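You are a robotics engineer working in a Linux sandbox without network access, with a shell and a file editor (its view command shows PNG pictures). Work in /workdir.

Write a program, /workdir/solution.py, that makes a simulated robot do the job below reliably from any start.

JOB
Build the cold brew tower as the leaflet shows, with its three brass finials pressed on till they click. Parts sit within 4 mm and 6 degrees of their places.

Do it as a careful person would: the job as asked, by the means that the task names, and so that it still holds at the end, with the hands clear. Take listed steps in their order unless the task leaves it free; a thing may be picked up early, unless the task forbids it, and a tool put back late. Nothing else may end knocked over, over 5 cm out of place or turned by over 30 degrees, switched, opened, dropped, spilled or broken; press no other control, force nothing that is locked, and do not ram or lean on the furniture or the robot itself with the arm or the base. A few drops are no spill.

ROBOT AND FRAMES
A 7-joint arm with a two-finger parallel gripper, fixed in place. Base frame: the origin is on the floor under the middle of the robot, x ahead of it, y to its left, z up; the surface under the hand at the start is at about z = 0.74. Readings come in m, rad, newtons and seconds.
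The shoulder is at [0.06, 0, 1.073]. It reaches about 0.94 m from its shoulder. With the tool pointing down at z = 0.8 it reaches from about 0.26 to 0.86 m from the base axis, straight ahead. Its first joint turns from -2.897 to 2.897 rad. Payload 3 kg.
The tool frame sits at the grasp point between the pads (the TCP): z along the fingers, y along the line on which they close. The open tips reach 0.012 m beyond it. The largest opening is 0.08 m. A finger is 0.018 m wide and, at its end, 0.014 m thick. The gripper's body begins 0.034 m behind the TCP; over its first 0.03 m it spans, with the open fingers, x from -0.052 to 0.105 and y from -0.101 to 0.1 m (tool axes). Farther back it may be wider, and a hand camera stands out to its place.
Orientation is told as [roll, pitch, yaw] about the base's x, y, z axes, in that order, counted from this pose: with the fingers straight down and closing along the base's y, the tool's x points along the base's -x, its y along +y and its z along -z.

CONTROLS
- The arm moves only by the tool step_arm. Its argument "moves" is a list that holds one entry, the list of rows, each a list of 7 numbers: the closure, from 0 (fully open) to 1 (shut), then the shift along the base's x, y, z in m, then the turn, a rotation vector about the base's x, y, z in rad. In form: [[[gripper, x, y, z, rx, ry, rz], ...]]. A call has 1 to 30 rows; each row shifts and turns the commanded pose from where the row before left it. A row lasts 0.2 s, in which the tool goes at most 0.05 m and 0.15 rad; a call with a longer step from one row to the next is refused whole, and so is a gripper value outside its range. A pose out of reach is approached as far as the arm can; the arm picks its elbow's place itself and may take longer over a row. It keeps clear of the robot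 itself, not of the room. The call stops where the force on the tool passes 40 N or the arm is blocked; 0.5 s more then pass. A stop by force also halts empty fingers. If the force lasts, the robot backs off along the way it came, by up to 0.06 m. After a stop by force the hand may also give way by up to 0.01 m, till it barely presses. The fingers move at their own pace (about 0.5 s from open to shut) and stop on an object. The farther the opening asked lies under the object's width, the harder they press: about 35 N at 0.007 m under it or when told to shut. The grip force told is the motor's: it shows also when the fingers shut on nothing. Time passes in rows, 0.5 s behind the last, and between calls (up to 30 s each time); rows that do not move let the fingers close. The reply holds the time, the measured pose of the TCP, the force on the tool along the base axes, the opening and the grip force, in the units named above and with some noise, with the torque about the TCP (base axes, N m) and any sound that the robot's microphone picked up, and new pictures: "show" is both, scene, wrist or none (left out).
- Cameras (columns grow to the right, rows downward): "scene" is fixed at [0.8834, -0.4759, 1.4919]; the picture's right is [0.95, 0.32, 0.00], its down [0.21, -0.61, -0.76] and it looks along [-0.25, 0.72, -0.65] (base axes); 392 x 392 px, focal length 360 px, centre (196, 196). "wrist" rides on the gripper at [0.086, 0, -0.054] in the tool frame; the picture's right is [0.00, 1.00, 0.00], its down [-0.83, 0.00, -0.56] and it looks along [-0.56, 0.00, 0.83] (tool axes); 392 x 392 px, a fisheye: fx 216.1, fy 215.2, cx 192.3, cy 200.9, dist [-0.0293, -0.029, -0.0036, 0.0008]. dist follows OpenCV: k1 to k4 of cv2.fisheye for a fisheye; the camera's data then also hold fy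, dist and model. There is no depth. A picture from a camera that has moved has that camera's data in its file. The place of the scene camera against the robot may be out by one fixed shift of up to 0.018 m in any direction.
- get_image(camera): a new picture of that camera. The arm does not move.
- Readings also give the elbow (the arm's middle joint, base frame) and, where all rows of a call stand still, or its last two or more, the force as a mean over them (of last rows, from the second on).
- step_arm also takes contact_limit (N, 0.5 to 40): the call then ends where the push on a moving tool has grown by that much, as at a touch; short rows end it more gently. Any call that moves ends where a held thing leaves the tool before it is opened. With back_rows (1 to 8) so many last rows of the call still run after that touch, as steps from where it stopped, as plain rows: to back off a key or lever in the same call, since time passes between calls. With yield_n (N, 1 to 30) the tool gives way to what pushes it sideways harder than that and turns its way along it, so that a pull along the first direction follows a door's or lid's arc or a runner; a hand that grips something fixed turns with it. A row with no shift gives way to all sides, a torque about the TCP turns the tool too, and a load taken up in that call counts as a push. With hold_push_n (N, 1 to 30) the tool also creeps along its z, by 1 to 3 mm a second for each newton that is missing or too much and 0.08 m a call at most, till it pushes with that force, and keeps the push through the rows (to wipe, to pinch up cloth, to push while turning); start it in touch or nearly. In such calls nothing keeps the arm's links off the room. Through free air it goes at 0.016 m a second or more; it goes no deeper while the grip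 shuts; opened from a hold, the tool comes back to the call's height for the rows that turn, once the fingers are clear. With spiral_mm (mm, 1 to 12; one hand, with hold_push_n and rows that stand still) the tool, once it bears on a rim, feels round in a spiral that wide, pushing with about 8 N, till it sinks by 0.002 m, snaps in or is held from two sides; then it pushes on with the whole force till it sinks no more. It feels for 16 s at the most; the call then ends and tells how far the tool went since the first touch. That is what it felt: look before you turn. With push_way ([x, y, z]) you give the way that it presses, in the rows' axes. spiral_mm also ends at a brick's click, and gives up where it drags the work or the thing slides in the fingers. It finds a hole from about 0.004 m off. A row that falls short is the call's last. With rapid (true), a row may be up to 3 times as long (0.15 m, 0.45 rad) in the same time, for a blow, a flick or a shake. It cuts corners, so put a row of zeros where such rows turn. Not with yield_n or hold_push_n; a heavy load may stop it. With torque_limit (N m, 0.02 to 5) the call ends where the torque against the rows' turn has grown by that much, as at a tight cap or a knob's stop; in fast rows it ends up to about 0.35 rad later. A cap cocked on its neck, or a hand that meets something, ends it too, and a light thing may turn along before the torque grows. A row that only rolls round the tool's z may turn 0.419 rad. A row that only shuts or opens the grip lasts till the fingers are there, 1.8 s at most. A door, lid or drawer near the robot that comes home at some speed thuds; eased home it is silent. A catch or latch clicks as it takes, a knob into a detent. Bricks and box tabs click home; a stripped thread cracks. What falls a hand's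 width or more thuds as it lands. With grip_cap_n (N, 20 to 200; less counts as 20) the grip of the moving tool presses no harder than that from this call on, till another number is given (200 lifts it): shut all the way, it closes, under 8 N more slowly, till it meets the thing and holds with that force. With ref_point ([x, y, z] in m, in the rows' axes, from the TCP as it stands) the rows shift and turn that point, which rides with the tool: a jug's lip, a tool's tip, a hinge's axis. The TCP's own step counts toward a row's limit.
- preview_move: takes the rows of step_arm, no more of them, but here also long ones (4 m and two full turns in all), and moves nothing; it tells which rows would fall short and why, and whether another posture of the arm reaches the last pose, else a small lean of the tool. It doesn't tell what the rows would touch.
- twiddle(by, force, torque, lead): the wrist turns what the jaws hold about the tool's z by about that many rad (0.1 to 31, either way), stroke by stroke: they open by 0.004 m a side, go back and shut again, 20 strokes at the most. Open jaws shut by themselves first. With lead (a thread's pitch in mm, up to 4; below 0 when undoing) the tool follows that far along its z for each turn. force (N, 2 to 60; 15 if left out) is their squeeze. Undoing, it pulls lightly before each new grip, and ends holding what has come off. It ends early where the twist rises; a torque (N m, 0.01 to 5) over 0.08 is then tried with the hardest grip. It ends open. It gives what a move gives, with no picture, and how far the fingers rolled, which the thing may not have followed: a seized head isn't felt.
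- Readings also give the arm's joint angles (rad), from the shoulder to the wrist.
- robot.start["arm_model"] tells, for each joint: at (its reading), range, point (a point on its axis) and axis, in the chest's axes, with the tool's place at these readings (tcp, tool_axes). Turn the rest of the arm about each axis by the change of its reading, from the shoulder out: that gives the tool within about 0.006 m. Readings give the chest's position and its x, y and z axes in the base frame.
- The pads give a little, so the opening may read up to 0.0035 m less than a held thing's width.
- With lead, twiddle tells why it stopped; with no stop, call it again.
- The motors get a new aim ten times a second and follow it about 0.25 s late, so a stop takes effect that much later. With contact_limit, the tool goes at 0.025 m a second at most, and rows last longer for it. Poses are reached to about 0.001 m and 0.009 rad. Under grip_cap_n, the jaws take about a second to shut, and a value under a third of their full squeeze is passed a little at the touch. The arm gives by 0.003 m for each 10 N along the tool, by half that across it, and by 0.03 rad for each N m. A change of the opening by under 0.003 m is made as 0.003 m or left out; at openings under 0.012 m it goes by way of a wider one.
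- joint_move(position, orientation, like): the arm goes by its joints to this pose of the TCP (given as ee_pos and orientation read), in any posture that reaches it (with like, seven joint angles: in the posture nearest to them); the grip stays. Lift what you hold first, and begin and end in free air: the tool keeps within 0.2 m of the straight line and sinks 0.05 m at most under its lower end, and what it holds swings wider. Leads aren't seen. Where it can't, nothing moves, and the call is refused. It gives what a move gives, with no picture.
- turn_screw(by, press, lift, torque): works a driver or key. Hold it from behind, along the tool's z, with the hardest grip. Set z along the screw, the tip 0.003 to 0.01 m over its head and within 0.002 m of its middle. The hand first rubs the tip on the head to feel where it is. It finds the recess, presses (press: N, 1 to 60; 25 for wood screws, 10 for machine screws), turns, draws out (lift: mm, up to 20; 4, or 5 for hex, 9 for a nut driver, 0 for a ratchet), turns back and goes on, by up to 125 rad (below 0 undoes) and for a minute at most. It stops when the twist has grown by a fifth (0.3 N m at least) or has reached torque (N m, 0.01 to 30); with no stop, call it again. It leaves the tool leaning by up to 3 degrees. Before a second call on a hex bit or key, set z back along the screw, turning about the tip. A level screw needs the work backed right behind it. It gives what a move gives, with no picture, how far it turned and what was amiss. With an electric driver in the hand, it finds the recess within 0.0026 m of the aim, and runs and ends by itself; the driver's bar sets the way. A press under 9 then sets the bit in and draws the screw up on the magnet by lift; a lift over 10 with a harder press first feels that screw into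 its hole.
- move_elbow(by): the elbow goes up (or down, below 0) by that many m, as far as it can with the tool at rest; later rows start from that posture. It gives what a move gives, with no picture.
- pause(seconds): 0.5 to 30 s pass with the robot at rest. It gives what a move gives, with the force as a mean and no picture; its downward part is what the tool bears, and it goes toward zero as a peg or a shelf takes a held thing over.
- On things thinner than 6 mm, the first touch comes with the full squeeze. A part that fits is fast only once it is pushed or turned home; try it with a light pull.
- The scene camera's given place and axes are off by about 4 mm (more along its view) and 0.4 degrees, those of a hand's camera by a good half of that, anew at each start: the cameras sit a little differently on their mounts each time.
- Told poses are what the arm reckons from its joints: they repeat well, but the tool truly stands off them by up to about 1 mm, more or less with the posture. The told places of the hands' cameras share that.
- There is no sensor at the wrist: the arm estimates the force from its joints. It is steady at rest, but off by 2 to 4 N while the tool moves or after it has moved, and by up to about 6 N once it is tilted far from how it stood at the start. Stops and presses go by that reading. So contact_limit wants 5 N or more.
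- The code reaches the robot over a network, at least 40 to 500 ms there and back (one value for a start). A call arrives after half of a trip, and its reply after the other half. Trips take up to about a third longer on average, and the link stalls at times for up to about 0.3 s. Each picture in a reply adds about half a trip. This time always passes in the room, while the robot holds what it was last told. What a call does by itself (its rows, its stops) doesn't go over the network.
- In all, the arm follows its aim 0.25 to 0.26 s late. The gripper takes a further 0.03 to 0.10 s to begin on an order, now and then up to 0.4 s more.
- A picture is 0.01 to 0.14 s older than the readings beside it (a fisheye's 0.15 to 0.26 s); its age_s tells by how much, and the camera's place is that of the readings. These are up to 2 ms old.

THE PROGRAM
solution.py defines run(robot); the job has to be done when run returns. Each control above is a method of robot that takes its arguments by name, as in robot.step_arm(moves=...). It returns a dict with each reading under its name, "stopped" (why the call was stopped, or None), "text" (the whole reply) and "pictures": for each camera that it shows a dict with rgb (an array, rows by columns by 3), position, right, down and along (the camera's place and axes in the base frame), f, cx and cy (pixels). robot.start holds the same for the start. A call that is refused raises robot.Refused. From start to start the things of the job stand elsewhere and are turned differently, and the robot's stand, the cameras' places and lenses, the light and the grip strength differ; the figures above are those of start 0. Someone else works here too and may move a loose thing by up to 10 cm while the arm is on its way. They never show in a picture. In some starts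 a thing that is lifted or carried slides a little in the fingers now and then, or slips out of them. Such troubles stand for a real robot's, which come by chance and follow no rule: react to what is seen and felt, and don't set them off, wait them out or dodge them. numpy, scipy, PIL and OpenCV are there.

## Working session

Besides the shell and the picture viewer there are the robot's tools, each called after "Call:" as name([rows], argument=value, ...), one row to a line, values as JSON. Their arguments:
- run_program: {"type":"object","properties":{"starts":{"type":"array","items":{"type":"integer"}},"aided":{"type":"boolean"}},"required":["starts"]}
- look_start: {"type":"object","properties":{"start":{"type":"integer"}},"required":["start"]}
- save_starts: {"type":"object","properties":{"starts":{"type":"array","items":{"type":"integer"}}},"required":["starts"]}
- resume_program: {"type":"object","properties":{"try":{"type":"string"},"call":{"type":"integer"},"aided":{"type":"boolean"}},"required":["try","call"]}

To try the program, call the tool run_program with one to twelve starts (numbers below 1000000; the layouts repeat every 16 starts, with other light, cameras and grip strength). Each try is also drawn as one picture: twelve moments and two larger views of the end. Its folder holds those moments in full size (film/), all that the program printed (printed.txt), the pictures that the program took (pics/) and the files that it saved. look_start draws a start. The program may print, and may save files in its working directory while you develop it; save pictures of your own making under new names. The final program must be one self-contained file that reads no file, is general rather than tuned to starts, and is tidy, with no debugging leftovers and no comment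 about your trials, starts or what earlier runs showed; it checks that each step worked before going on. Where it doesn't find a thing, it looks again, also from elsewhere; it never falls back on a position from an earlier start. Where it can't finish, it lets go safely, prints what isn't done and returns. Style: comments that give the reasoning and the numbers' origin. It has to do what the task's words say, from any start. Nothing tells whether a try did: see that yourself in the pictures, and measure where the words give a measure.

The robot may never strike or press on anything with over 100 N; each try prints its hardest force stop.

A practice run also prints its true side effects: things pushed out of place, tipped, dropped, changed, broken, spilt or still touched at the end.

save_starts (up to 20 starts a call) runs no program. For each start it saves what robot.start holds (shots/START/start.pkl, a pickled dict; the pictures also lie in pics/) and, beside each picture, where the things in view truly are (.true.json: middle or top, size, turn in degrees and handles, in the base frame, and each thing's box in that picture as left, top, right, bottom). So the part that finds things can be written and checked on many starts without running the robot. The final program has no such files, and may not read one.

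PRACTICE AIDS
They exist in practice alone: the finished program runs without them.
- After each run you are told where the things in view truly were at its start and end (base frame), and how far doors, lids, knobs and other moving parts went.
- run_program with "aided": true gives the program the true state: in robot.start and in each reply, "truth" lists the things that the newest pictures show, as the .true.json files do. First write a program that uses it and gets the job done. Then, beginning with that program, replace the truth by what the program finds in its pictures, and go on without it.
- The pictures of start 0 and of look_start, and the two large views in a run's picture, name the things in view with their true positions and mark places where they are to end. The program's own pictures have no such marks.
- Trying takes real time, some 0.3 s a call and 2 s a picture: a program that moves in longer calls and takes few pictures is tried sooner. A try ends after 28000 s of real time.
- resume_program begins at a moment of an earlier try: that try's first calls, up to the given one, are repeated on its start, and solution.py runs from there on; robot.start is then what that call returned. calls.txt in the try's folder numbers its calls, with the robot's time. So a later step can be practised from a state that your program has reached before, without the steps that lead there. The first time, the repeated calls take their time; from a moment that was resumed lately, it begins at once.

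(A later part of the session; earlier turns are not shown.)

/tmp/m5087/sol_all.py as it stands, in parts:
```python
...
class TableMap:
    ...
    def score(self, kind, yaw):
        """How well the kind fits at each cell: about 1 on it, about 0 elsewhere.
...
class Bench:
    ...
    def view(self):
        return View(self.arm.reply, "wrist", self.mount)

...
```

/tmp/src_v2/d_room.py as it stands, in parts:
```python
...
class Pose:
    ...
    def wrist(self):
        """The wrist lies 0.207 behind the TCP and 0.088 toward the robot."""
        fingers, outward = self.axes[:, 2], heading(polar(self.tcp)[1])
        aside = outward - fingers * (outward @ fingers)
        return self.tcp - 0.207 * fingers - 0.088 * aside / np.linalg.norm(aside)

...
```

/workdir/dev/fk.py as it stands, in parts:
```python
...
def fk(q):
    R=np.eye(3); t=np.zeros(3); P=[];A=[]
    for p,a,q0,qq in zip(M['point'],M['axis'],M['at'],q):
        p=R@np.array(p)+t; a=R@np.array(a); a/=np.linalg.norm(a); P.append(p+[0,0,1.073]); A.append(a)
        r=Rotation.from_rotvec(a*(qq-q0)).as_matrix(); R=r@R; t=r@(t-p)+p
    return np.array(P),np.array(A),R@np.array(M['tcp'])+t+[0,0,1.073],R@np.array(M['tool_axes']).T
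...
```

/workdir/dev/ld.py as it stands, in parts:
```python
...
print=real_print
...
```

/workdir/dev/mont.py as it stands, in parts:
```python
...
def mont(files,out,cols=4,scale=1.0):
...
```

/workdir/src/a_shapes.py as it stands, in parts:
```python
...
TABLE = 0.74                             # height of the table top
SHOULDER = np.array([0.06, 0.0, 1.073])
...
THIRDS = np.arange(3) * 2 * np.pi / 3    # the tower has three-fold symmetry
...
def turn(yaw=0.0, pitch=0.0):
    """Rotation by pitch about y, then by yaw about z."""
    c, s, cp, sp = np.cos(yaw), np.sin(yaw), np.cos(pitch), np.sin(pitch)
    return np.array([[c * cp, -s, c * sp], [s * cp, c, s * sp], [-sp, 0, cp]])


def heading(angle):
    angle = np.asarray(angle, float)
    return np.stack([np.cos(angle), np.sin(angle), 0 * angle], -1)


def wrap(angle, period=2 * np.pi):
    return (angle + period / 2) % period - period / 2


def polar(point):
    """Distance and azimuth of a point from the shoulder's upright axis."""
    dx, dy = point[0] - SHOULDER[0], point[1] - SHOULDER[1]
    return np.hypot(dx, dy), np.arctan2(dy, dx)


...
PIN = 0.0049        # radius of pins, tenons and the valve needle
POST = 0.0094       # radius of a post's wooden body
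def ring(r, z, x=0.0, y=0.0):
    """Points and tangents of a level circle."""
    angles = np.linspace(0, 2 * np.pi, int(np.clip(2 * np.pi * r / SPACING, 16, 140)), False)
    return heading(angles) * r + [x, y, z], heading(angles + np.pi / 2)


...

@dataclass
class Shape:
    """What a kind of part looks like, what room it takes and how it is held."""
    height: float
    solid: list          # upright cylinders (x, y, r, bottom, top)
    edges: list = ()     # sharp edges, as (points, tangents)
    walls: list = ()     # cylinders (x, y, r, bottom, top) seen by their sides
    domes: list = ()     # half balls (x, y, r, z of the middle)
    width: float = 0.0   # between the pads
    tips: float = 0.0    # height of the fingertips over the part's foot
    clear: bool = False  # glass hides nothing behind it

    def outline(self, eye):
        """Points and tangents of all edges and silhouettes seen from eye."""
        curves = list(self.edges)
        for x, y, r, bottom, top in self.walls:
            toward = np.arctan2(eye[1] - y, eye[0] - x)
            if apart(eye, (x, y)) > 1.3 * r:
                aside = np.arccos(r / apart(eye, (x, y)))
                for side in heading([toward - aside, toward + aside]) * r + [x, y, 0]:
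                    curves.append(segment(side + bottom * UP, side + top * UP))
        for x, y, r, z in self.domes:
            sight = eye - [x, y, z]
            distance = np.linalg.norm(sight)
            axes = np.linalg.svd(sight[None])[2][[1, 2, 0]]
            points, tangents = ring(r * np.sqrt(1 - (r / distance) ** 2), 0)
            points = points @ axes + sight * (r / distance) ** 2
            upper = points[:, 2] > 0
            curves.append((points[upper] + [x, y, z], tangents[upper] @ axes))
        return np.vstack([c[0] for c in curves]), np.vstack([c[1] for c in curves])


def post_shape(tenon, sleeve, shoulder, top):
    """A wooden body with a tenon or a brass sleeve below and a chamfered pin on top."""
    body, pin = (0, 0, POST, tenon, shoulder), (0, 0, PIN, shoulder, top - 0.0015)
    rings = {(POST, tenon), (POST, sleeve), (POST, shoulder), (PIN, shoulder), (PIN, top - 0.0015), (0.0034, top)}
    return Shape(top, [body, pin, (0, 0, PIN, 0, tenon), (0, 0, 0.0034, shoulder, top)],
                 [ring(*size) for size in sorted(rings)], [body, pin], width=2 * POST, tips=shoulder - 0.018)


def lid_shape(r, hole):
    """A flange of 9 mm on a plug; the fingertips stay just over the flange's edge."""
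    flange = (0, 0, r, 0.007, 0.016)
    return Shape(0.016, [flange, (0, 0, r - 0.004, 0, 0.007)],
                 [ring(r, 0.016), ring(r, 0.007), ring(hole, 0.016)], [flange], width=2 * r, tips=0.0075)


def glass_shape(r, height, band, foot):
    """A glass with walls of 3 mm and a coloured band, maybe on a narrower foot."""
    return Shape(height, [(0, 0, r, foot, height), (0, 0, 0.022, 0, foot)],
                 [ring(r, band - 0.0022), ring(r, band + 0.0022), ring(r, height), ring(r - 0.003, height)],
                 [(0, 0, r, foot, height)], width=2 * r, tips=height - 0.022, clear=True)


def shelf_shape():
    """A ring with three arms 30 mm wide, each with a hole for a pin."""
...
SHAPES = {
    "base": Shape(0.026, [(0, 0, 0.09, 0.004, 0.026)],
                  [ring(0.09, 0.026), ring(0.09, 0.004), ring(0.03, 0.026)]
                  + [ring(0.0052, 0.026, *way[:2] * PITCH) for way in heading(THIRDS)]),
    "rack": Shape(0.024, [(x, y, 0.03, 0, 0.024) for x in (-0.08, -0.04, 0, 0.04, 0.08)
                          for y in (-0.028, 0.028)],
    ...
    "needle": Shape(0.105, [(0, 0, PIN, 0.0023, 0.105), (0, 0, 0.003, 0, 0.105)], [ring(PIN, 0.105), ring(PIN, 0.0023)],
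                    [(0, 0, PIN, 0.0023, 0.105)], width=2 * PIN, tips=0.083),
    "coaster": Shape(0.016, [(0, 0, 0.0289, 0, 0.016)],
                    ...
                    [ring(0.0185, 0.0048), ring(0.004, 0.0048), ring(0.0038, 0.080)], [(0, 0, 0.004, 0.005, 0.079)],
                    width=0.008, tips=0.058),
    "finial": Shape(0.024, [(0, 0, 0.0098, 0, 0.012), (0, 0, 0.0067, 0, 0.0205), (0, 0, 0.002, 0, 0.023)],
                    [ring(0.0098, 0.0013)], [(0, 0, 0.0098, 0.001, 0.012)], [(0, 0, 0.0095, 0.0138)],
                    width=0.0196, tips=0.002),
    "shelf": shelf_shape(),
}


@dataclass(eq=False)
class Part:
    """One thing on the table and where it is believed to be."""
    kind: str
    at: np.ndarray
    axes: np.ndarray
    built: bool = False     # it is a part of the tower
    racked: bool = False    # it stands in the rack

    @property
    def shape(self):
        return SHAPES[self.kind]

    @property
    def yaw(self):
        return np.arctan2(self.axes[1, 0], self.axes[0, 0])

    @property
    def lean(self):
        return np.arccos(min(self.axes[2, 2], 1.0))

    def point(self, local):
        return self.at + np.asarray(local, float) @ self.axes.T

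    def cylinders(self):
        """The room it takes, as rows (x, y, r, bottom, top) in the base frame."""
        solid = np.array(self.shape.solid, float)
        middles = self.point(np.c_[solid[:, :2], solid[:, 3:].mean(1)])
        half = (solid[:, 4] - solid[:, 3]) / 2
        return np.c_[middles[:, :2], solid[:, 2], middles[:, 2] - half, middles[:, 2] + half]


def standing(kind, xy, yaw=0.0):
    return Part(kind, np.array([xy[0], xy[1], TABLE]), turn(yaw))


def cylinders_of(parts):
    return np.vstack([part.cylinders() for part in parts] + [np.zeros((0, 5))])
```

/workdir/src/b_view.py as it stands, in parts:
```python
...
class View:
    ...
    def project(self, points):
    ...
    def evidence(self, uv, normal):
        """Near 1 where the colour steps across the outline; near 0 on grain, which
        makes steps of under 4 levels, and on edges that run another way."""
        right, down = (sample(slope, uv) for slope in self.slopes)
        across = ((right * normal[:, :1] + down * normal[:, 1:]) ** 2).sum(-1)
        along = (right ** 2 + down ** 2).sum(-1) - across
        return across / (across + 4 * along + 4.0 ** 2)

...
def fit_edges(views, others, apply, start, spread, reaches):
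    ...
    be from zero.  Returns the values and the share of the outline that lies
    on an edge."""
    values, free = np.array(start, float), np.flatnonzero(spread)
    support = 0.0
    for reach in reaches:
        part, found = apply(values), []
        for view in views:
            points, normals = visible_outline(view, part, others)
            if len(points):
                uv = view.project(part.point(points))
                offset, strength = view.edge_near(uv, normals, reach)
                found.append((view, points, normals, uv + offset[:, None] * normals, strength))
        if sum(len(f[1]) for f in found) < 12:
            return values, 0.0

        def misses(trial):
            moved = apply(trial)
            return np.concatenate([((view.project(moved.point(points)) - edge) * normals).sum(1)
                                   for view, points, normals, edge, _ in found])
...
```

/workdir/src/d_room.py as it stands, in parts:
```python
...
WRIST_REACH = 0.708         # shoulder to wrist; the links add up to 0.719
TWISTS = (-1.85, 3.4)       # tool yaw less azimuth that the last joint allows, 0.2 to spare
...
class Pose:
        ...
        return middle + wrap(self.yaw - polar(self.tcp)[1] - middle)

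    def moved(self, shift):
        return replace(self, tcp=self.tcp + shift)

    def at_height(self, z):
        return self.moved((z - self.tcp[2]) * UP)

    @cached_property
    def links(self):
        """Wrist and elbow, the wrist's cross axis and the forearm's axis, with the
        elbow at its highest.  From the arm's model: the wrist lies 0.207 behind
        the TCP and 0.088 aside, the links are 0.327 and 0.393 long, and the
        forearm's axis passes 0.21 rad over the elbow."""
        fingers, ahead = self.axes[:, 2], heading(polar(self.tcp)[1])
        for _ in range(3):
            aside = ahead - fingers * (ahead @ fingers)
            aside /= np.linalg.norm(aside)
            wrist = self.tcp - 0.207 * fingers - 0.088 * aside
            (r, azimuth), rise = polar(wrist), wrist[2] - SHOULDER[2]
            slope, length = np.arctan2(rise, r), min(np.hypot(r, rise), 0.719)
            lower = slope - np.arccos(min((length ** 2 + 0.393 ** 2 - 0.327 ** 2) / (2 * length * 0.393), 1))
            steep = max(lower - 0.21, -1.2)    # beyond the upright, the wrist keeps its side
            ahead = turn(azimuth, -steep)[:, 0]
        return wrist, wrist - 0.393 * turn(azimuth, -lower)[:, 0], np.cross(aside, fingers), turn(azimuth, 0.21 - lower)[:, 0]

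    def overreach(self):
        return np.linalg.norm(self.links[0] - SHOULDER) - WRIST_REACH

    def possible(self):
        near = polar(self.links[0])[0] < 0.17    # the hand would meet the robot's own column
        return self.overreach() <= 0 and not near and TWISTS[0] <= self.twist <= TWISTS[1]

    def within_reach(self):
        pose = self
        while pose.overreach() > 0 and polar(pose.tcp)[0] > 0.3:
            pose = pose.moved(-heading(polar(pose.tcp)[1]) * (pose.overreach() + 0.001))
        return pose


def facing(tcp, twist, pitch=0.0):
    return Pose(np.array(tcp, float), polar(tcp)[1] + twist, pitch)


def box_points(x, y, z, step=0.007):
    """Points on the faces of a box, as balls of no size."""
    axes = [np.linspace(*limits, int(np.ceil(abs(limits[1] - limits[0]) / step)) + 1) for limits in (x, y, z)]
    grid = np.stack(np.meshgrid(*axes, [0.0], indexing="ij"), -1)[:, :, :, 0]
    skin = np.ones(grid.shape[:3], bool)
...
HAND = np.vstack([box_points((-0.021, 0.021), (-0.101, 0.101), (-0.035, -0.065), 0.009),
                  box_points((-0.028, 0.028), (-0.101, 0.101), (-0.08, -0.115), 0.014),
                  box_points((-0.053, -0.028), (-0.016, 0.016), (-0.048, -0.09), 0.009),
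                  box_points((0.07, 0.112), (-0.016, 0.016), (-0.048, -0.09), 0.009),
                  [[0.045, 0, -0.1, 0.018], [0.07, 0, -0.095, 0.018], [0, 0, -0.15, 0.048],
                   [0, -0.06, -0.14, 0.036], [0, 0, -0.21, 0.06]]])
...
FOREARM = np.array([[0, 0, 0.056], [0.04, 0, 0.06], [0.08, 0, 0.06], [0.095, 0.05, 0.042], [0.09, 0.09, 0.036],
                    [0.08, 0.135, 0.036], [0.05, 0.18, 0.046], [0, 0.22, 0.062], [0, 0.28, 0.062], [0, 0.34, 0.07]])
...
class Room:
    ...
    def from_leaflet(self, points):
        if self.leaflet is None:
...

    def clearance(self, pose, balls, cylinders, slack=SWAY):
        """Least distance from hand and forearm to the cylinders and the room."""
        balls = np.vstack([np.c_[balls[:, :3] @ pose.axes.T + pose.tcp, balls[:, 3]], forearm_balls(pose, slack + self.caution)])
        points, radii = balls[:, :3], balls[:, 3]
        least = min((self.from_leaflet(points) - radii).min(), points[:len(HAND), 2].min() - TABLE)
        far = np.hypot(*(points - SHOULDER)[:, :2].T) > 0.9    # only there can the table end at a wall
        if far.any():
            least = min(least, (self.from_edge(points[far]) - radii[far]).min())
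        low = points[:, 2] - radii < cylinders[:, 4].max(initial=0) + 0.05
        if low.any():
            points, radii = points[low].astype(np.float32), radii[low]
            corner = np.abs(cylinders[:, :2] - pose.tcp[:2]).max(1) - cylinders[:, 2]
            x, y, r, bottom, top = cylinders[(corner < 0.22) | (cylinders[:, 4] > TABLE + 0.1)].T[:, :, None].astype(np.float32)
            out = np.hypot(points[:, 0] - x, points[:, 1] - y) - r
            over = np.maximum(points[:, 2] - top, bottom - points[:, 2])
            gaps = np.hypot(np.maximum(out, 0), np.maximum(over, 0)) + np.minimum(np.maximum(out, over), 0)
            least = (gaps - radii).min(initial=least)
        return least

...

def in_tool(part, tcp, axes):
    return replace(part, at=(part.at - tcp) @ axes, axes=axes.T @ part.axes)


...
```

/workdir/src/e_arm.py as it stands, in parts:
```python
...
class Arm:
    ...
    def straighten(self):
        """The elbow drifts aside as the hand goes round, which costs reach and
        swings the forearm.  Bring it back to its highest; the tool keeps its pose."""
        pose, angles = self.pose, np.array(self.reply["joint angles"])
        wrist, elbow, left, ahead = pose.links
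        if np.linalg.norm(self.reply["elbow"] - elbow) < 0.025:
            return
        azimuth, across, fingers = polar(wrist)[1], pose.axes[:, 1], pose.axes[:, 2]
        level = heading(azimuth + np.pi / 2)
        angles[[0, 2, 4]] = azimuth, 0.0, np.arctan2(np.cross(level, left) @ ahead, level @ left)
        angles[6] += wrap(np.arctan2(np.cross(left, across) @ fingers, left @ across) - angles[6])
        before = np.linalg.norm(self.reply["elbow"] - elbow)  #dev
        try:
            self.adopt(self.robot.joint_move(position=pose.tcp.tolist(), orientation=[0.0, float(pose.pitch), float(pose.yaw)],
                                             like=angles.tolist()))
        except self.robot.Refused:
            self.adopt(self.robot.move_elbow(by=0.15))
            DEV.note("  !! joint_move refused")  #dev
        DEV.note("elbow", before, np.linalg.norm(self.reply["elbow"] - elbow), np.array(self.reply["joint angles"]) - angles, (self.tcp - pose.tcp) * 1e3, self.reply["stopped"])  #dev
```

```bash
cd /workdir && python3 - <<'E'
import sys; sys.path.insert(0,'dev')
from ld import *
for d,n in (('026_start40',7),('026_start42',6)):
    _,log=pickle.load(open('runs/%s/log.pkl'%d,'rb')); C=[e for e in log if e[0]=='call']
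    for c in C[-n-4:]: print(d[-2:],c[1]['clock'],c[1]['ee_pos'],c[1]['opening'],c[1]['finger_force'],np.round(c[3][1:4],3),(c[1]['stopped'] or '')[:50],c[1].get('heard'))
ims=[cv2.imread(f) for d,k in (('026_start40',4),('026_start42',2)) for f in sorted(glob.glob('runs/%s/pics/*wrist.png'%d))[-k:]]
mont(ims,'/tmp/f.png',3,1.2); print('ok')
E
```

```text
40 1029.8 [0.6171, 0.5327, 0.9196] 0.0 28.3 [0. 0. 0.]  None
40 1037.0 [0.5673, 0.4836, 0.9952] 0.0 28.3 [-0.051 -0.048  0.075]  None
40 1039.2 [0.5561, 0.4723, 0.9948] 0.0 28.9 [-0.012 -0.011  0.   ]  None
40 1043.3 [0.5548, 0.473, 0.9196] 0.0 28.7 [-0.002  0.    -0.075]  None
40 1044.9 [0.5548, 0.473, 0.9196] 0.0 28.4 [0. 0. 0.]  None
40 1052.0 [0.6036, 0.5225, 0.9948] 0.0 28.0 [0.051 0.048 0.075]  None
40 1054.2 [0.6156, 0.5334, 0.9943] 0.0 28.7 [0.012 0.011 0.   ]  None
40 1056.2 [0.6163, 0.5325, 0.92] 0.0 28.5 [ 0.001 -0.001 -0.074]  None
40 1063.4 [0.5671, 0.4829, 0.9942] 0.0 28.9 [-0.051 -0.048  0.075]  None
40 1065.5 [0.5561, 0.4715, 0.9954] 0.0 28.3 [-0.012 -0.011  0.   ]  None
40 1067.6 [0.5544, 0.4725, 0.9194] 0.0 28.0 [-0.001  0.001 -0.075]  None
42 150.1 [0.3814, 0.5798, 0.7596] 0.0678 0.0 [0. 0. 0.]  None
42 152.1 [0.3809, 0.5799, 0.7924] 0.0678 0.0 [0.    0.    0.033]  None
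42 153.2 [0.3808, 0.58, 0.7922] 0.0678 0.1 [0. 0. 0.]  None
42 163.2 [0.5936, 0.5814, 0.9601] 0.0286 0.0 [0.212 0.001 0.168]  None
42 165.0 [0.5947, 0.5824, 0.9349] 0.0286 0.0 [ 0.001  0.001 -0.025]  None
42 166.7 [0.5931, 0.5832, 0.9346] 0.0286 0.1 [-0.002  0.     0.   ]  None
42 170.0 [0.5929, 0.5831, 0.8782] 0.0286 0.0 [ 0.     0.    -0.056]  None
42 171.6 [0.5929, 0.5832, 0.8785] 0.0182 33.9 [0. 0. 0.]  None
42 174.7 [0.593, 0.5827, 0.9344] 0.0092 32.8 [0.    0.    0.056]  None
42 177.1 [0.589, 0.578, 0.9611] 0.0092 32.9 [-0.004 -0.004  0.027]  None
ok
```

View /tmp/f.png

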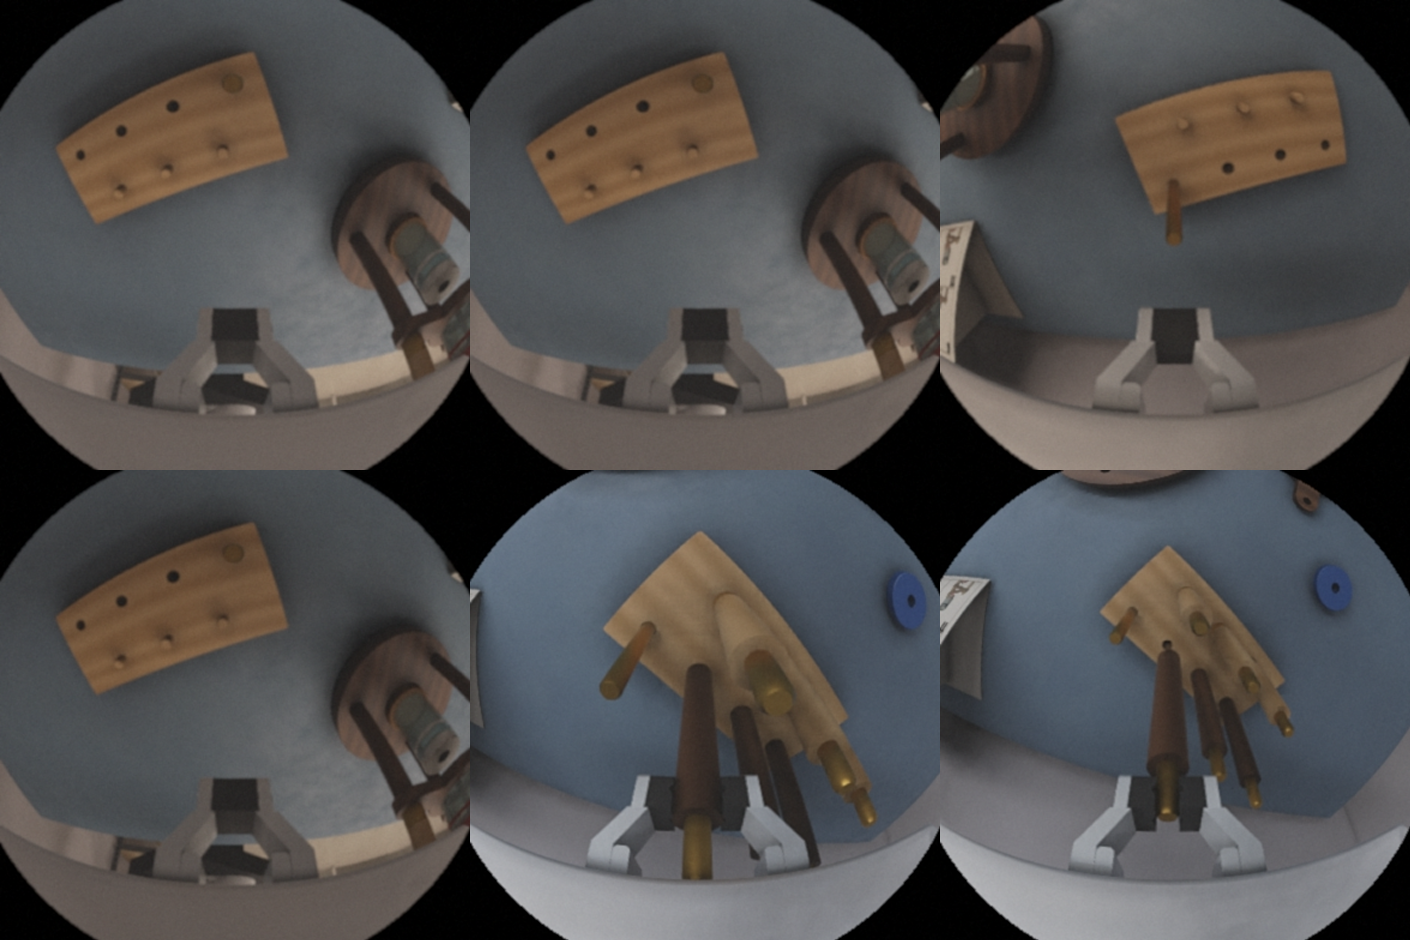

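```bash
cd /workdir && python3 - <<'E'
import sys; sys.path.insert(0,'dev')
from ld import *
_,log=pickle.load(open('runs/026_start40/log.pkl','rb')); C=[e for e in log if e[0]=='call']
for c in C:
    if 1019<c[1]['clock']<1029: print(c[1]['clock'],c[1]['ee_pos'],c[1]['opening'],c[1]['finger_force'],np.round(c[3][1:4],3),(c[1]['stopped'] or '')[:50],c[1].get('heard'))
E
grep -h "SLID" runs/02[56]*/notes.txt | wc -l; grep -B3 -A8 "SLID walnut" runs/026_start41/notes.txt | cut -c1-130 | head -30; sed -n '/=== coaster/,/=== carafe/p' runs/026_start40/notes.txt | cut -c1-130
```

```text
1019.8 [0.617, 0.5327, 0.8423] 0.0201 0.0 [ 0.     0.    -0.034]  None
1021.4 [0.617, 0.5327, 0.8422] 0.0092 36.7 [0. 0. 0.]  None
1023.5 [0.6169, 0.5325, 0.8763] 0.0 0.0 [0.    0.    0.034]  None
1024.2 [0.6167, 0.5325, 0.8799] 0.0 28.4 [ 0.    -0.     0.044] stopped in row 1: the held thing left the tool; th None
1025.4 [0.6168, 0.5327, 0.8755] 0.0 28.2 [ 0.     0.    -0.004]  None
1027.8 [0.6171, 0.5327, 0.9195] 0.0 28.4 [ 0.    -0.     0.044]  None
20
  181 gripped walnut post 0.018 35.0 servo 0.4
  181   ref    walnut post   sup 0.67 d [-0.8  0.8  0.5] [ 0.  2. -0.]
  194   hand   walnut post   sup 0.00 d [-0.1  0.1 -1. ] [-0.  0.  0.] pts [2, 2, 12, 8]
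  194 SLID walnut post hand [0.286 0.119 0.946] [2, 2, 12, 8]
  194   hover  base          sup 0.88 d [-0.2 -0.  -0.2] [-0. -0. -0.]
  199 miss [ 0.236 -0.039 19.724] servo 0.9 0.7 0.2
  203 down stopped in row 16: [0.654 0.424 0.025] [1.3, 0.0, -1.2]
  204   touch  walnut post   sup 0.00 d [-0.  0. -0.] [0. 0. 0.] pts [3, 19, 17, 2]
  210   placed walnut post   sup 0.59 d [-0.9  0.   0. ] [0. 0. 0.]
  210   free   walnut post   sup 0.59 d [-1.   0.  -0.1] [ 0.  1. -0.]
  210 === walnut post 2 (call 68)
  210 plan walnut post r 0.81 twist 0.52 pitch -0.17
--
  266 gripped walnut post 0.018 34.7 servo 0.9
  266   ref    walnut post   sup 0.75 d [-0.1  0.4  0.7] [-0.  1. -0.]
  281   hand   walnut post   sup 0.00 d [ 0.3  0.2 -3.7] [-0. -6.  0.] pts [5, 5, 2, 13]
  281 SLID walnut post hand [0.307 0.16  3.717] [5, 5, 2, 13]
  281   hover  base          sup 0.83 d [-0.3  0.2  0.1] [0. 0. 1.]
  289 miss [-0.192  0.243 18.091] servo 1.5 0.4 0.5 1.5 0.4 0.3
  293 down stopped in row 15: [ 0.162  0.638 -0.312] [0.2, 0.6, 1.6]
  294   touch  walnut post   sup 0.00 d [-0.  0.  0.] [0. 0. 0.] pts [2, 20, 19, 14]
  300   placed walnut post   sup 0.57 d [-0.2 -0.1 -0. ] [-0.  0. -0.]
  300   free   walnut post   sup 0.57 d [ 0.  -0.2 -0.4] [-1.  1.  0.]
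  300 === coaster (call 106)
  300 plan coaster r 0.65 twist -0.17 pitch 0.00
  287 === coaster (call 106)
  287 plan coaster r 0.56 twist -0.17 pitch 0.00
  290   locate coaster       sup 0.90 d [-0.8 -1.7 -0.1] [0. 0. 0.]
  290   beside white lid     sup 0.70 d [-0.4 -0.5 -0.3] [0. 0. 0.]
  290   beside filter        sup 0.86 d [-0.3  0.5  0.2] [0. 0. 0.]
  290   beside carafe        sup 0.43 d [-0.8 -1.2 -0.6] [0. 0. 0.]
PRINT coaster: the fingers did not get down round the coaster
  296 plan coaster r 0.55 twist -0.17 pitch 0.00
  302   locate coaster       sup 0.07 d [-0.1  0.2  0. ] [0. 0. 0.]
  304 again coaster [0.573 0.198 0.74 ] 0.9792724
  304 plan coaster r 0.55 twist 0.52 pitch 0.00
  311   locate coaster       sup 0.84 d [-0.   0.7  0. ] [0. 0. 0.]
  311   beside finial        sup 0.73 d [-0.   0.6  0.1] [0. 0. 0.]
  311   beside finial        sup 0.83 d [-0.2  1.  -0.2] [0. 0. 0.]
  316 gripped coaster 0.0568 36.6 servo 0.6
  316   ref    coaster       sup 0.77 d [ 0.2 -1.5  0.4] [-0. -3. -0.]
  326   hand   coaster       sup 0.00 d [ 0.  -0.4 -0. ] [0. 0. 0.] pts [82, 82, 79, 75]
  326   hover  base          sup 0.67 d [ 0.3  0.1 -0. ] [-0. -0. -0.]
  328 miss [-0.298 -0.344 99.614] servo 0.5
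  333 down  [-0.281 -0.238 15.011] [1.6, 0.7, 1.1]
  334   hand   coaster       sup 0.00 d [ 0.  -0.1 -0. ] [0. 0. 0.] pts [85, 85, 81, 77]
  334   hover  base          sup 0.76 d [-0.1  0.2  0.2] [-0.  0.  0.]
  344 miss [ 0.1   -0.162  6.693] servo 0.5 0.5 0.4 0.4 0.6 0.8
  346 down stopped in row 6:  [0.242 0.034 1.788] [-0.3, 1.7, 0.4]
  347   touch  coaster       sup 0.00 d [-0.   0.3  0.4] [ 0. -1. -0.] pts [64, 64, 71, 60]
  347 SLID coaster touch [ 0.043  0.324 -0.406] [64, 64, 71, 60]
  347   !! peck coaster 2.1937
  350   hand   coaster       sup 0.00 d [ 0.  -0.3 -0.4] [-0.  1.  0.] pts [85, 84, 81, 80]
  350 SLID coaster hand [-0.043 -0.256  0.406] [85, 84, 81, 80]
  350   hover  base          sup 0.79 d [-0.   0.2  0.1] [0. 0. 0.]
  355 miss [ 0.344 -0.036  6.911] servo 0.7 0.4 0.3
  357 down stopped in row 6:  [ 0.109 -0.249  1.716] [1.0, -0.3, 1.5]
  358   touch  coaster       sup 0.00 d [-0.2  0.2  0.1] [ 0. -1.  0.] pts [60, 60, 62, 61]
  358 SLID coaster touch [ 0.245  0.17  -0.064] [60, 60, 62, 61]
  358   !! peck coaster 1.8815
  360   hand   coaster       sup 0.00 d [ 0.  -0.1 -0. ] [0. 0. 0.] pts [77, 80, 74, 80]
  360   hover  base          sup 0.76 d [-0.1 -0.1  0.1] [0. 0. 0.]
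  368 miss [-0.115 -0.186  6.475] servo 0.4 0.6 0.8 0.5 0.2
  370 down stopped in row 8:  [ 0.282 -0.006  1.27 ] [1.0, -0.2, 1.7]
  371   touch  coaster       sup 0.00 d [ 1.1  0.1 -0.4] [  0. -49.  -0.] pts [38, 41, 40, 57]
  371 SLID coaster touch [-1.097  0.086  0.38 ] [38, 41, 40, 57]
  379   placed coaster       sup 0.87 d [-1.1 -0.7  0.1] [-0. -0. -0.]
  379   free   coaster       sup 0.87 d [-0.7 -0.8 -0.4] [ -4. -20.  -0.]
  379 === carafe (call 153)
```

```bash
cd /workdir && cp -r src /tmp/src_v3
python3 - <<'E'
p='src/a_shapes.py'; s=open(p).read()
s=s.replace('''    clear: bool = False  # glass hides nothing behind it

''','''    clear: bool = False  # glass hides nothing behind it
    lies: float = None   # its lean when it lies on its side; flat parts do not

    @property
    def overlap(self):
        """How far the fingers reach down it, and so how far it can slide and still be held."""
        return self.height - self.tips

''')
s=s.replace('''    body, pin = (0, 0, POST, tenon, shoulder), (0, 0, PIN, shoulder, top - 0.0015)
    rings = {(POST, tenon), (POST, sleeve), (POST, shoulder), (PIN, shoulder), (PIN, top - 0.0015), (0.0034, top)}
    return Shape(top, [body, pin, (0, 0, PIN, 0, tenon), (0, 0, 0.0034, shoulder, top)],
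                 [ring(*size) for size in sorted(rings)], [body, pin], width=2 * POST, tips=shoulder - 0.018)
''','''    walls = [(0, 0, POST, tenon, shoulder), (0, 0, PIN, shoulder, top - 0.0015)]
    rings = {(POST, tenon), (POST, sleeve), (POST, shoulder), (PIN, shoulder), (PIN, top - 0.0015), (0.0034, top)}
    if tenon:
        walls.append((0, 0, PIN, 0.001, tenon))
        rings.add((PIN, 0.001))
    return Shape(top, walls + [(0, 0, 0.0034, 0, top)], [ring(*size) for size in sorted(rings)], walls,
                 width=2 * POST, tips=shoulder - 0.018, lies=np.pi / 2)
''')
s=s.replace('''    return Shape(0.016, [flange, (0, 0, r - 0.004, 0, 0.007)],
                 [ring(r, 0.016), ring(r, 0.007), ring(hole, 0.016)], [flange], width=2 * r, tips=0.0075)
''','''    edges = [ring(r, 0.016), ring(r, 0.007), ring(hole, 0.016), ring(r - 0.004, 0), ring(hole, 0)]
    return Shape(0.016, [flange, (0, 0, r - 0.004, 0, 0.007)], edges, [flange], width=2 * r, tips=0.0075)
''')
s=s.replace('''width=2 * r, tips=height - 0.022, clear=True)''','''width=2 * r, tips=max(height - 0.038, foot + 0.005), clear=True, lies=np.pi / 2)''')
s=s.replace('''width=2 * PIN, tips=0.083),''','''width=2 * PIN, tips=0.075, lies=np.pi / 2),''')
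s=s.replace('''width=0.008, tips=0.058),''','''width=0.008, tips=0.056, lies=1.76),''')
s=s.replace('''width=0.0196, tips=0.002),''','''width=0.0196, tips=0.002, lies=np.pi / 2),''')
a=s.index('@dataclass(eq=False)\nclass Part')
s=s[:a]+'''@dataclass(eq=False)
class Part:
    """One thing on the table and where it is believed to be."""
    kind: str
    at: np.ndarray
    axes: np.ndarray
    built: bool = False     # it is a part of the tower
    racked: bool = False    # it stands in the rack
    shape: Shape = None

    def __post_init__(self):
        self.shape = self.shape or SHAPES[self.kind]

    @property
    def yaw(self):
        return np.arctan2(-self.axes[0, 1], self.axes[1, 1])

    @property
    def lean(self):
        return np.arccos(np.clip(self.axes[2, 2], -1, 1))

    @property
    def lying(self):
        return 0.2 < self.lean < np.pi - 0.2

    @property
    def flipped(self):
        return self.lean >= np.pi - 0.2

    @property
    def middle(self):
        return self.point([0, 0, self.shape.height / 2])

    def point(self, local):
        return self.at + np.asarray(local, float) @ self.axes.T

    def cylinders(self):
        """The room it takes, as upright cylinders (x, y, r, bottom, top) in the base frame."""
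        if self.lying:    # a chain of them along its axis
            chain = np.array([(x, y, z, r) for x, y, r, bottom, top in self.shape.solid
                              for z in np.linspace(bottom, top, 2 + int((top - bottom) / max(r, 0.008)))])
            middles, radii = self.point(chain[:, :3]), chain[:, 3]
            return np.c_[middles[:, :2], radii, middles[:, 2] - radii, middles[:, 2] + radii]
        solid = np.array(self.shape.solid, float)
        middles = self.point(np.c_[solid[:, :2], solid[:, 3:].mean(1)])
        half = (solid[:, 4] - solid[:, 3]) / 2
        return np.c_[middles[:, :2], solid[:, 2], middles[:, 2] - half, middles[:, 2] + half]


def resting(kind, middle, yaw=0.0, lean=0.0, floor=TABLE):
    """A part that rests on a level floor, with its top leaning toward yaw."""
    part = Part(kind, np.zeros(3), turn(yaw, lean))
    _, _, r, bottom, top = np.array(part.shape.solid, float).T
    lowest = (np.minimum(bottom * np.cos(lean), top * np.cos(lean)) - r * np.sin(lean)).min()
    part.at = np.r_[middle[:2] - part.middle[:2], floor - (lowest if lean else 0)]
    return part


def cylinders_of(parts):
    return np.vstack([part.cylinders() for part in parts] + [np.zeros((0, 5))])


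def as_one(group):
    """Upright parts that move together, as one part in the place of the first."""
    first, whole = group[0], Shape(0.0, [], [], [], [])
    for part in (part for part in group if not part.shape.clear):
        at, axes = (part.at - first.at) @ first.axes, first.axes.T @ part.axes
        whole.edges += [(at + points @ axes.T, tangents @ axes.T) for points, tangents in part.shape.edges]
        for all_of_them, own in ((whole.solid, part.shape.solid), (whole.walls, part.shape.walls)):
            all_of_them += [(*(at + axes @ [x, y, 0])[:2], r, at[2] + bottom, at[2] + top) for x, y, r, bottom, top in own]
    whole.height = max(cylinder[4] for cylinder in whole.solid)
    return replace(first, shape=whole)
'''
s=s.replace('''    "shelf": shelf_shape(),
}
''','''    "shelf": shelf_shape(),
    "leaflet": Shape(0.26, [(0, 0, 0, 0, 0)]),
}
PERIODS = {"base": THIRDS[1], "shelf": THIRDS[1], "rack": np.pi, "leaflet": 2 * np.pi}    # all else is round
''')
open(p,'w').write(s)

p='src/b_view.py'; s=open(p).read()
s=s.replace('right * normal[:, :1] + down * normal[:, 1:]','right * normal[..., :1] + down * normal[..., 1:]')
s=s.replace('standing(','resting(')
s=s.replace('''            if len(points):
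                score += view.evidence(view.project((part.point(points) - pivot) @ rotations + shifts), normals).sum(1)
''','''            for some in np.array_split(np.arange(len(grid)), 1 + len(grid) // 2000) if len(points) else ():
                placed = (part.point(points) - pivot) @ rotations[some] + shifts[some]
                score[some] += view.evidence(view.project(placed), normals).sum(1)
''')
open(p,'w').write(s)

p='src/d_room.py'; s=open(p).read()
a=s.index('    @cached_property\n    def links'); b=s.index('    def within_reach')
s=s[:a]+'''    @cached_property
    def links(self):
        """Wrist and elbow, the wrist's cross axis and the forearm's axis, with the
        elbow at its highest.  From the arm's model: the wrist lies 0.207 behind
        the TCP and 0.088 aside, the links are 0.327 and 0.393 long, and the
        forearm's axis passes 0.21 rad over the elbow."""
        fingers, azimuth, dip = self.axes[:, 2], polar(self.tcp)[1], 0.5
        for _ in range(4):
            ahead, level = turn(azimuth, dip).T[:2]
            left = cross(ahead, fingers)
            if ahead @ fingers > 0.85 and left @ level < 0:    # the wrist bends back rather than rolling over
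                left = -left
            left += 0.01 * (level - fingers * (level @ fingers))
            left /= np.linalg.norm(left)
            wrist = self.tcp - 0.207 * fingers - 0.088 * cross(fingers, left)
            (r, azimuth), rise = polar(wrist), wrist[2] - SHOULDER[2]
            length = min(np.hypot(r, rise), 0.719)
            dip = 0.21 - np.arctan2(rise, r) + np.arccos(min((length ** 2 + 0.393 ** 2 - 0.327 ** 2) / (2 * length * 0.393), 1))
        return wrist, wrist - 0.393 * turn(azimuth, dip - 0.21)[:, 0], left, turn(azimuth, dip)[:, 0]

    @property
    def wrist_angles(self):
        """The angles of the last three joints."""
        wrist, _, left, ahead = self.links
        across, fingers, level = self.axes[:, 1], self.axes[:, 2], heading(polar(wrist)[1] + np.pi / 2)
        return (angle_about(ahead, level, left), angle_about(left, ahead, fingers),
                wrap(angle_about(fingers, left, across) + self.twist) - self.twist)

    def overreach(self):
        return np.linalg.norm(self.links[0] - SHOULDER) - WRIST_REACH

    def possible(self):
        if self.overreach() > 0 or polar(self.links[0])[0] < 0.17:    # nearer, the hand meets the robot's column
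            return False
        # A wrist that is nearly straight cannot tilt sideways; it bends back by 0.57 at most.
        roll, bend, spin = self.wrist_angles
        return (abs(roll) < (1.8 if bend > 0.45 else 0.4) and bend > -0.35
                and TWISTS[0] <= min(self.twist, -spin) and max(self.twist, -spin) <= TWISTS[1])

'''+s[b:]
s=s.replace('''@dataclass
class Pose:''','''def cross(a, b):
    return np.array([a[1] * b[2] - a[2] * b[1], a[2] * b[0] - a[0] * b[2], a[0] * b[1] - a[1] * b[0]])


def angle_about(axis, start, end):
    return np.arctan2(cross(start, end) @ axis, start @ end)


@dataclass
class Pose:''')
s=s.replace('''        least = min((self.from_leaflet(points) - radii).min(), points[:len(HAND), 2].min() - TABLE)
''','''        bulk = np.r_[:len(HAND), -len(FOREARM):0]    # only fingers and part are meant to come near the table
        least = min((self.from_leaflet(points) - radii).min(), (points[bulk, 2] - radii[bulk]).min() - TABLE)
''')
a=s.index('@dataclass\nclass Grip'); b=s.index('def in_tool')
s=s[:a]+'''@dataclass
class Grip:
    """How the tool stands to a part while that is upright.  arm is, for a shelf,
    the angle of the gripped arm from the tool's yaw.  Round parts are taken at
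    their middle, or with the TCP a little behind it; a lying one maybe lower
    down than usual."""
    kind: str
    pitch: float
    arm: float = 0.0
    behind: float = 0.0
    lower: float = 0.0

    @property
    def opening(self):
        return SHAPES[self.kind].width + 0.010    # 5 mm a side to come down with

    @property
    def hold(self):
        """Height of the pads' middle over the part's foot: as low as the fingertips
        may go, with the part's top still 3 mm from the palm."""
        shape = SHAPES[self.kind]
        r = max(r for _, _, r, _, top in shape.solid if top > shape.height - 0.002)
        by_palm = shape.height - (0.035 - r * abs(np.sin(self.pitch))) / np.cos(self.pitch)
        return max(shape.tips + tips_under_pads(self.pitch) - self.lower, by_palm)

    def pose(self, part, yaw):
        lean = lean_toward(part, yaw)
        pads = part.point([0, 0, self.hold]) + self.behind * heading(yaw)
        if part.lying:    # the fingertips stay 1 mm over what it lies on
            pads[2] += max(tips_under_pads(self.pitch + lean) + 0.001 - part.shape.width / 2, 0)
        if self.kind == "shelf":
            pads += 0.053 * heading(yaw + self.arm)    # between the ring and the arm's hole
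        # The middle of the pads lies 0.003 beyond the TCP.
        return Pose(pads + 0.003 * turn(yaw, self.pitch + lean)[:, 2], yaw, self.pitch + lean)

    def poses(self, part):
        if part.lying:
            yaws = part.yaw + np.array([0, np.pi])
        elif self.kind == "shelf":
            yaws = part.yaw + THIRDS - self.arm
        else:
            yaws = polar(part.at)[1] + np.arange(-10, 20) * np.pi / 18
        return [self.pose(part, yaw) for yaw in yaws]


def tips_under_pads(pitch):
    """The fingertips end 0.0097 beyond the middle of the pads and are 0.018 wide."""
    return 0.0097 * np.cos(pitch) + 0.009 * abs(np.sin(pitch))


def lean_toward(part, yaw):
    """The pitch that a tool with this yaw needs to follow a lying part's lean."""
    return np.arctan2(part.axes[:, 2] @ heading(yaw), part.axes[2, 2]) if part.lying else 0.0


'''+s[b:]
open(p,'w').write(s)

p='src/e_arm.py'; s=open(p).read()
a=s.index('        pose, angles = self.pose, np.array'); b=s.index('        before = np.linalg')
s=s[:a]+'''        pose, angles = self.pose, np.array(self.reply["joint angles"])
        wrist, elbow = pose.links[:2]
        if np.linalg.norm(self.reply["elbow"] - elbow) < 0.025 or not pose.possible():
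            return
        angles[[0, 2, 4, 5, 6]] = polar(wrist)[1], 0.0, *pose.wrist_angles
'''+s[b:]
open(p,'w').write(s)
E
cat > dev/t11.py <<'E'
"""check Pose.links/wrist_angles against the arm model's forward kinematics"""
from fk import *
rng=np.random.default_rng(0); E=[]; n=0
for _ in range(4000):
    P=facing([rng.uniform(.3,.9),rng.uniform(-.1,.6),rng.uniform(.76,1.15)],rng.uniform(-1.85,3.4),rng.choice([0,rng.uniform(-1.5,1.5)]))
    if not P.possible(): continue
    w,e,l,a=P.links; j=P.wrist_angles
    q=np.array([polar(w)[1],0,0,1.5,*j])
    r=least_squares(lambda x:fk(np.r_[q[0],x[0],0,x[1],q[4:]])[0][5]-w,[.3,1.5]); q[[1,3]]=r.x
    _,_,tcp,R=fk(q); E.append((np.linalg.norm(tcp-P.tcp)*1e3,np.linalg.norm(R-P.axes)*700,P.pitch,P.twist,*j)); n+=1
    if n>500: break
E=np.array(E); print(n,np.percentile(E[:,:2],[50,90,99,100],axis=0).T); print(E[np.argsort(-E[:,1])[:6]])
E
python3 dev/t11.py
```

```text
501 [[ 0.146  0.43   1.889  4.629]
 [ 0.828  3.022  8.83  21.429]]
[[ 4.593 21.429 -0.424 -0.797 -0.528  0.73   1.276]
 [ 4.629 20.665 -0.51   0.055  0.163  0.213 -0.189]
 [ 2.358 11.514 -0.867  1.078  1.642  0.83  -2.857]
 [ 2.006 10.888 -0.94   0.041 -0.322 -0.222  0.254]
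 [ 1.941  9.958 -0.927  1.195  1.542  0.922 -2.944]
 [ 1.889  8.83   0.65   3.182  0.178  0.128 -3.338]]
```

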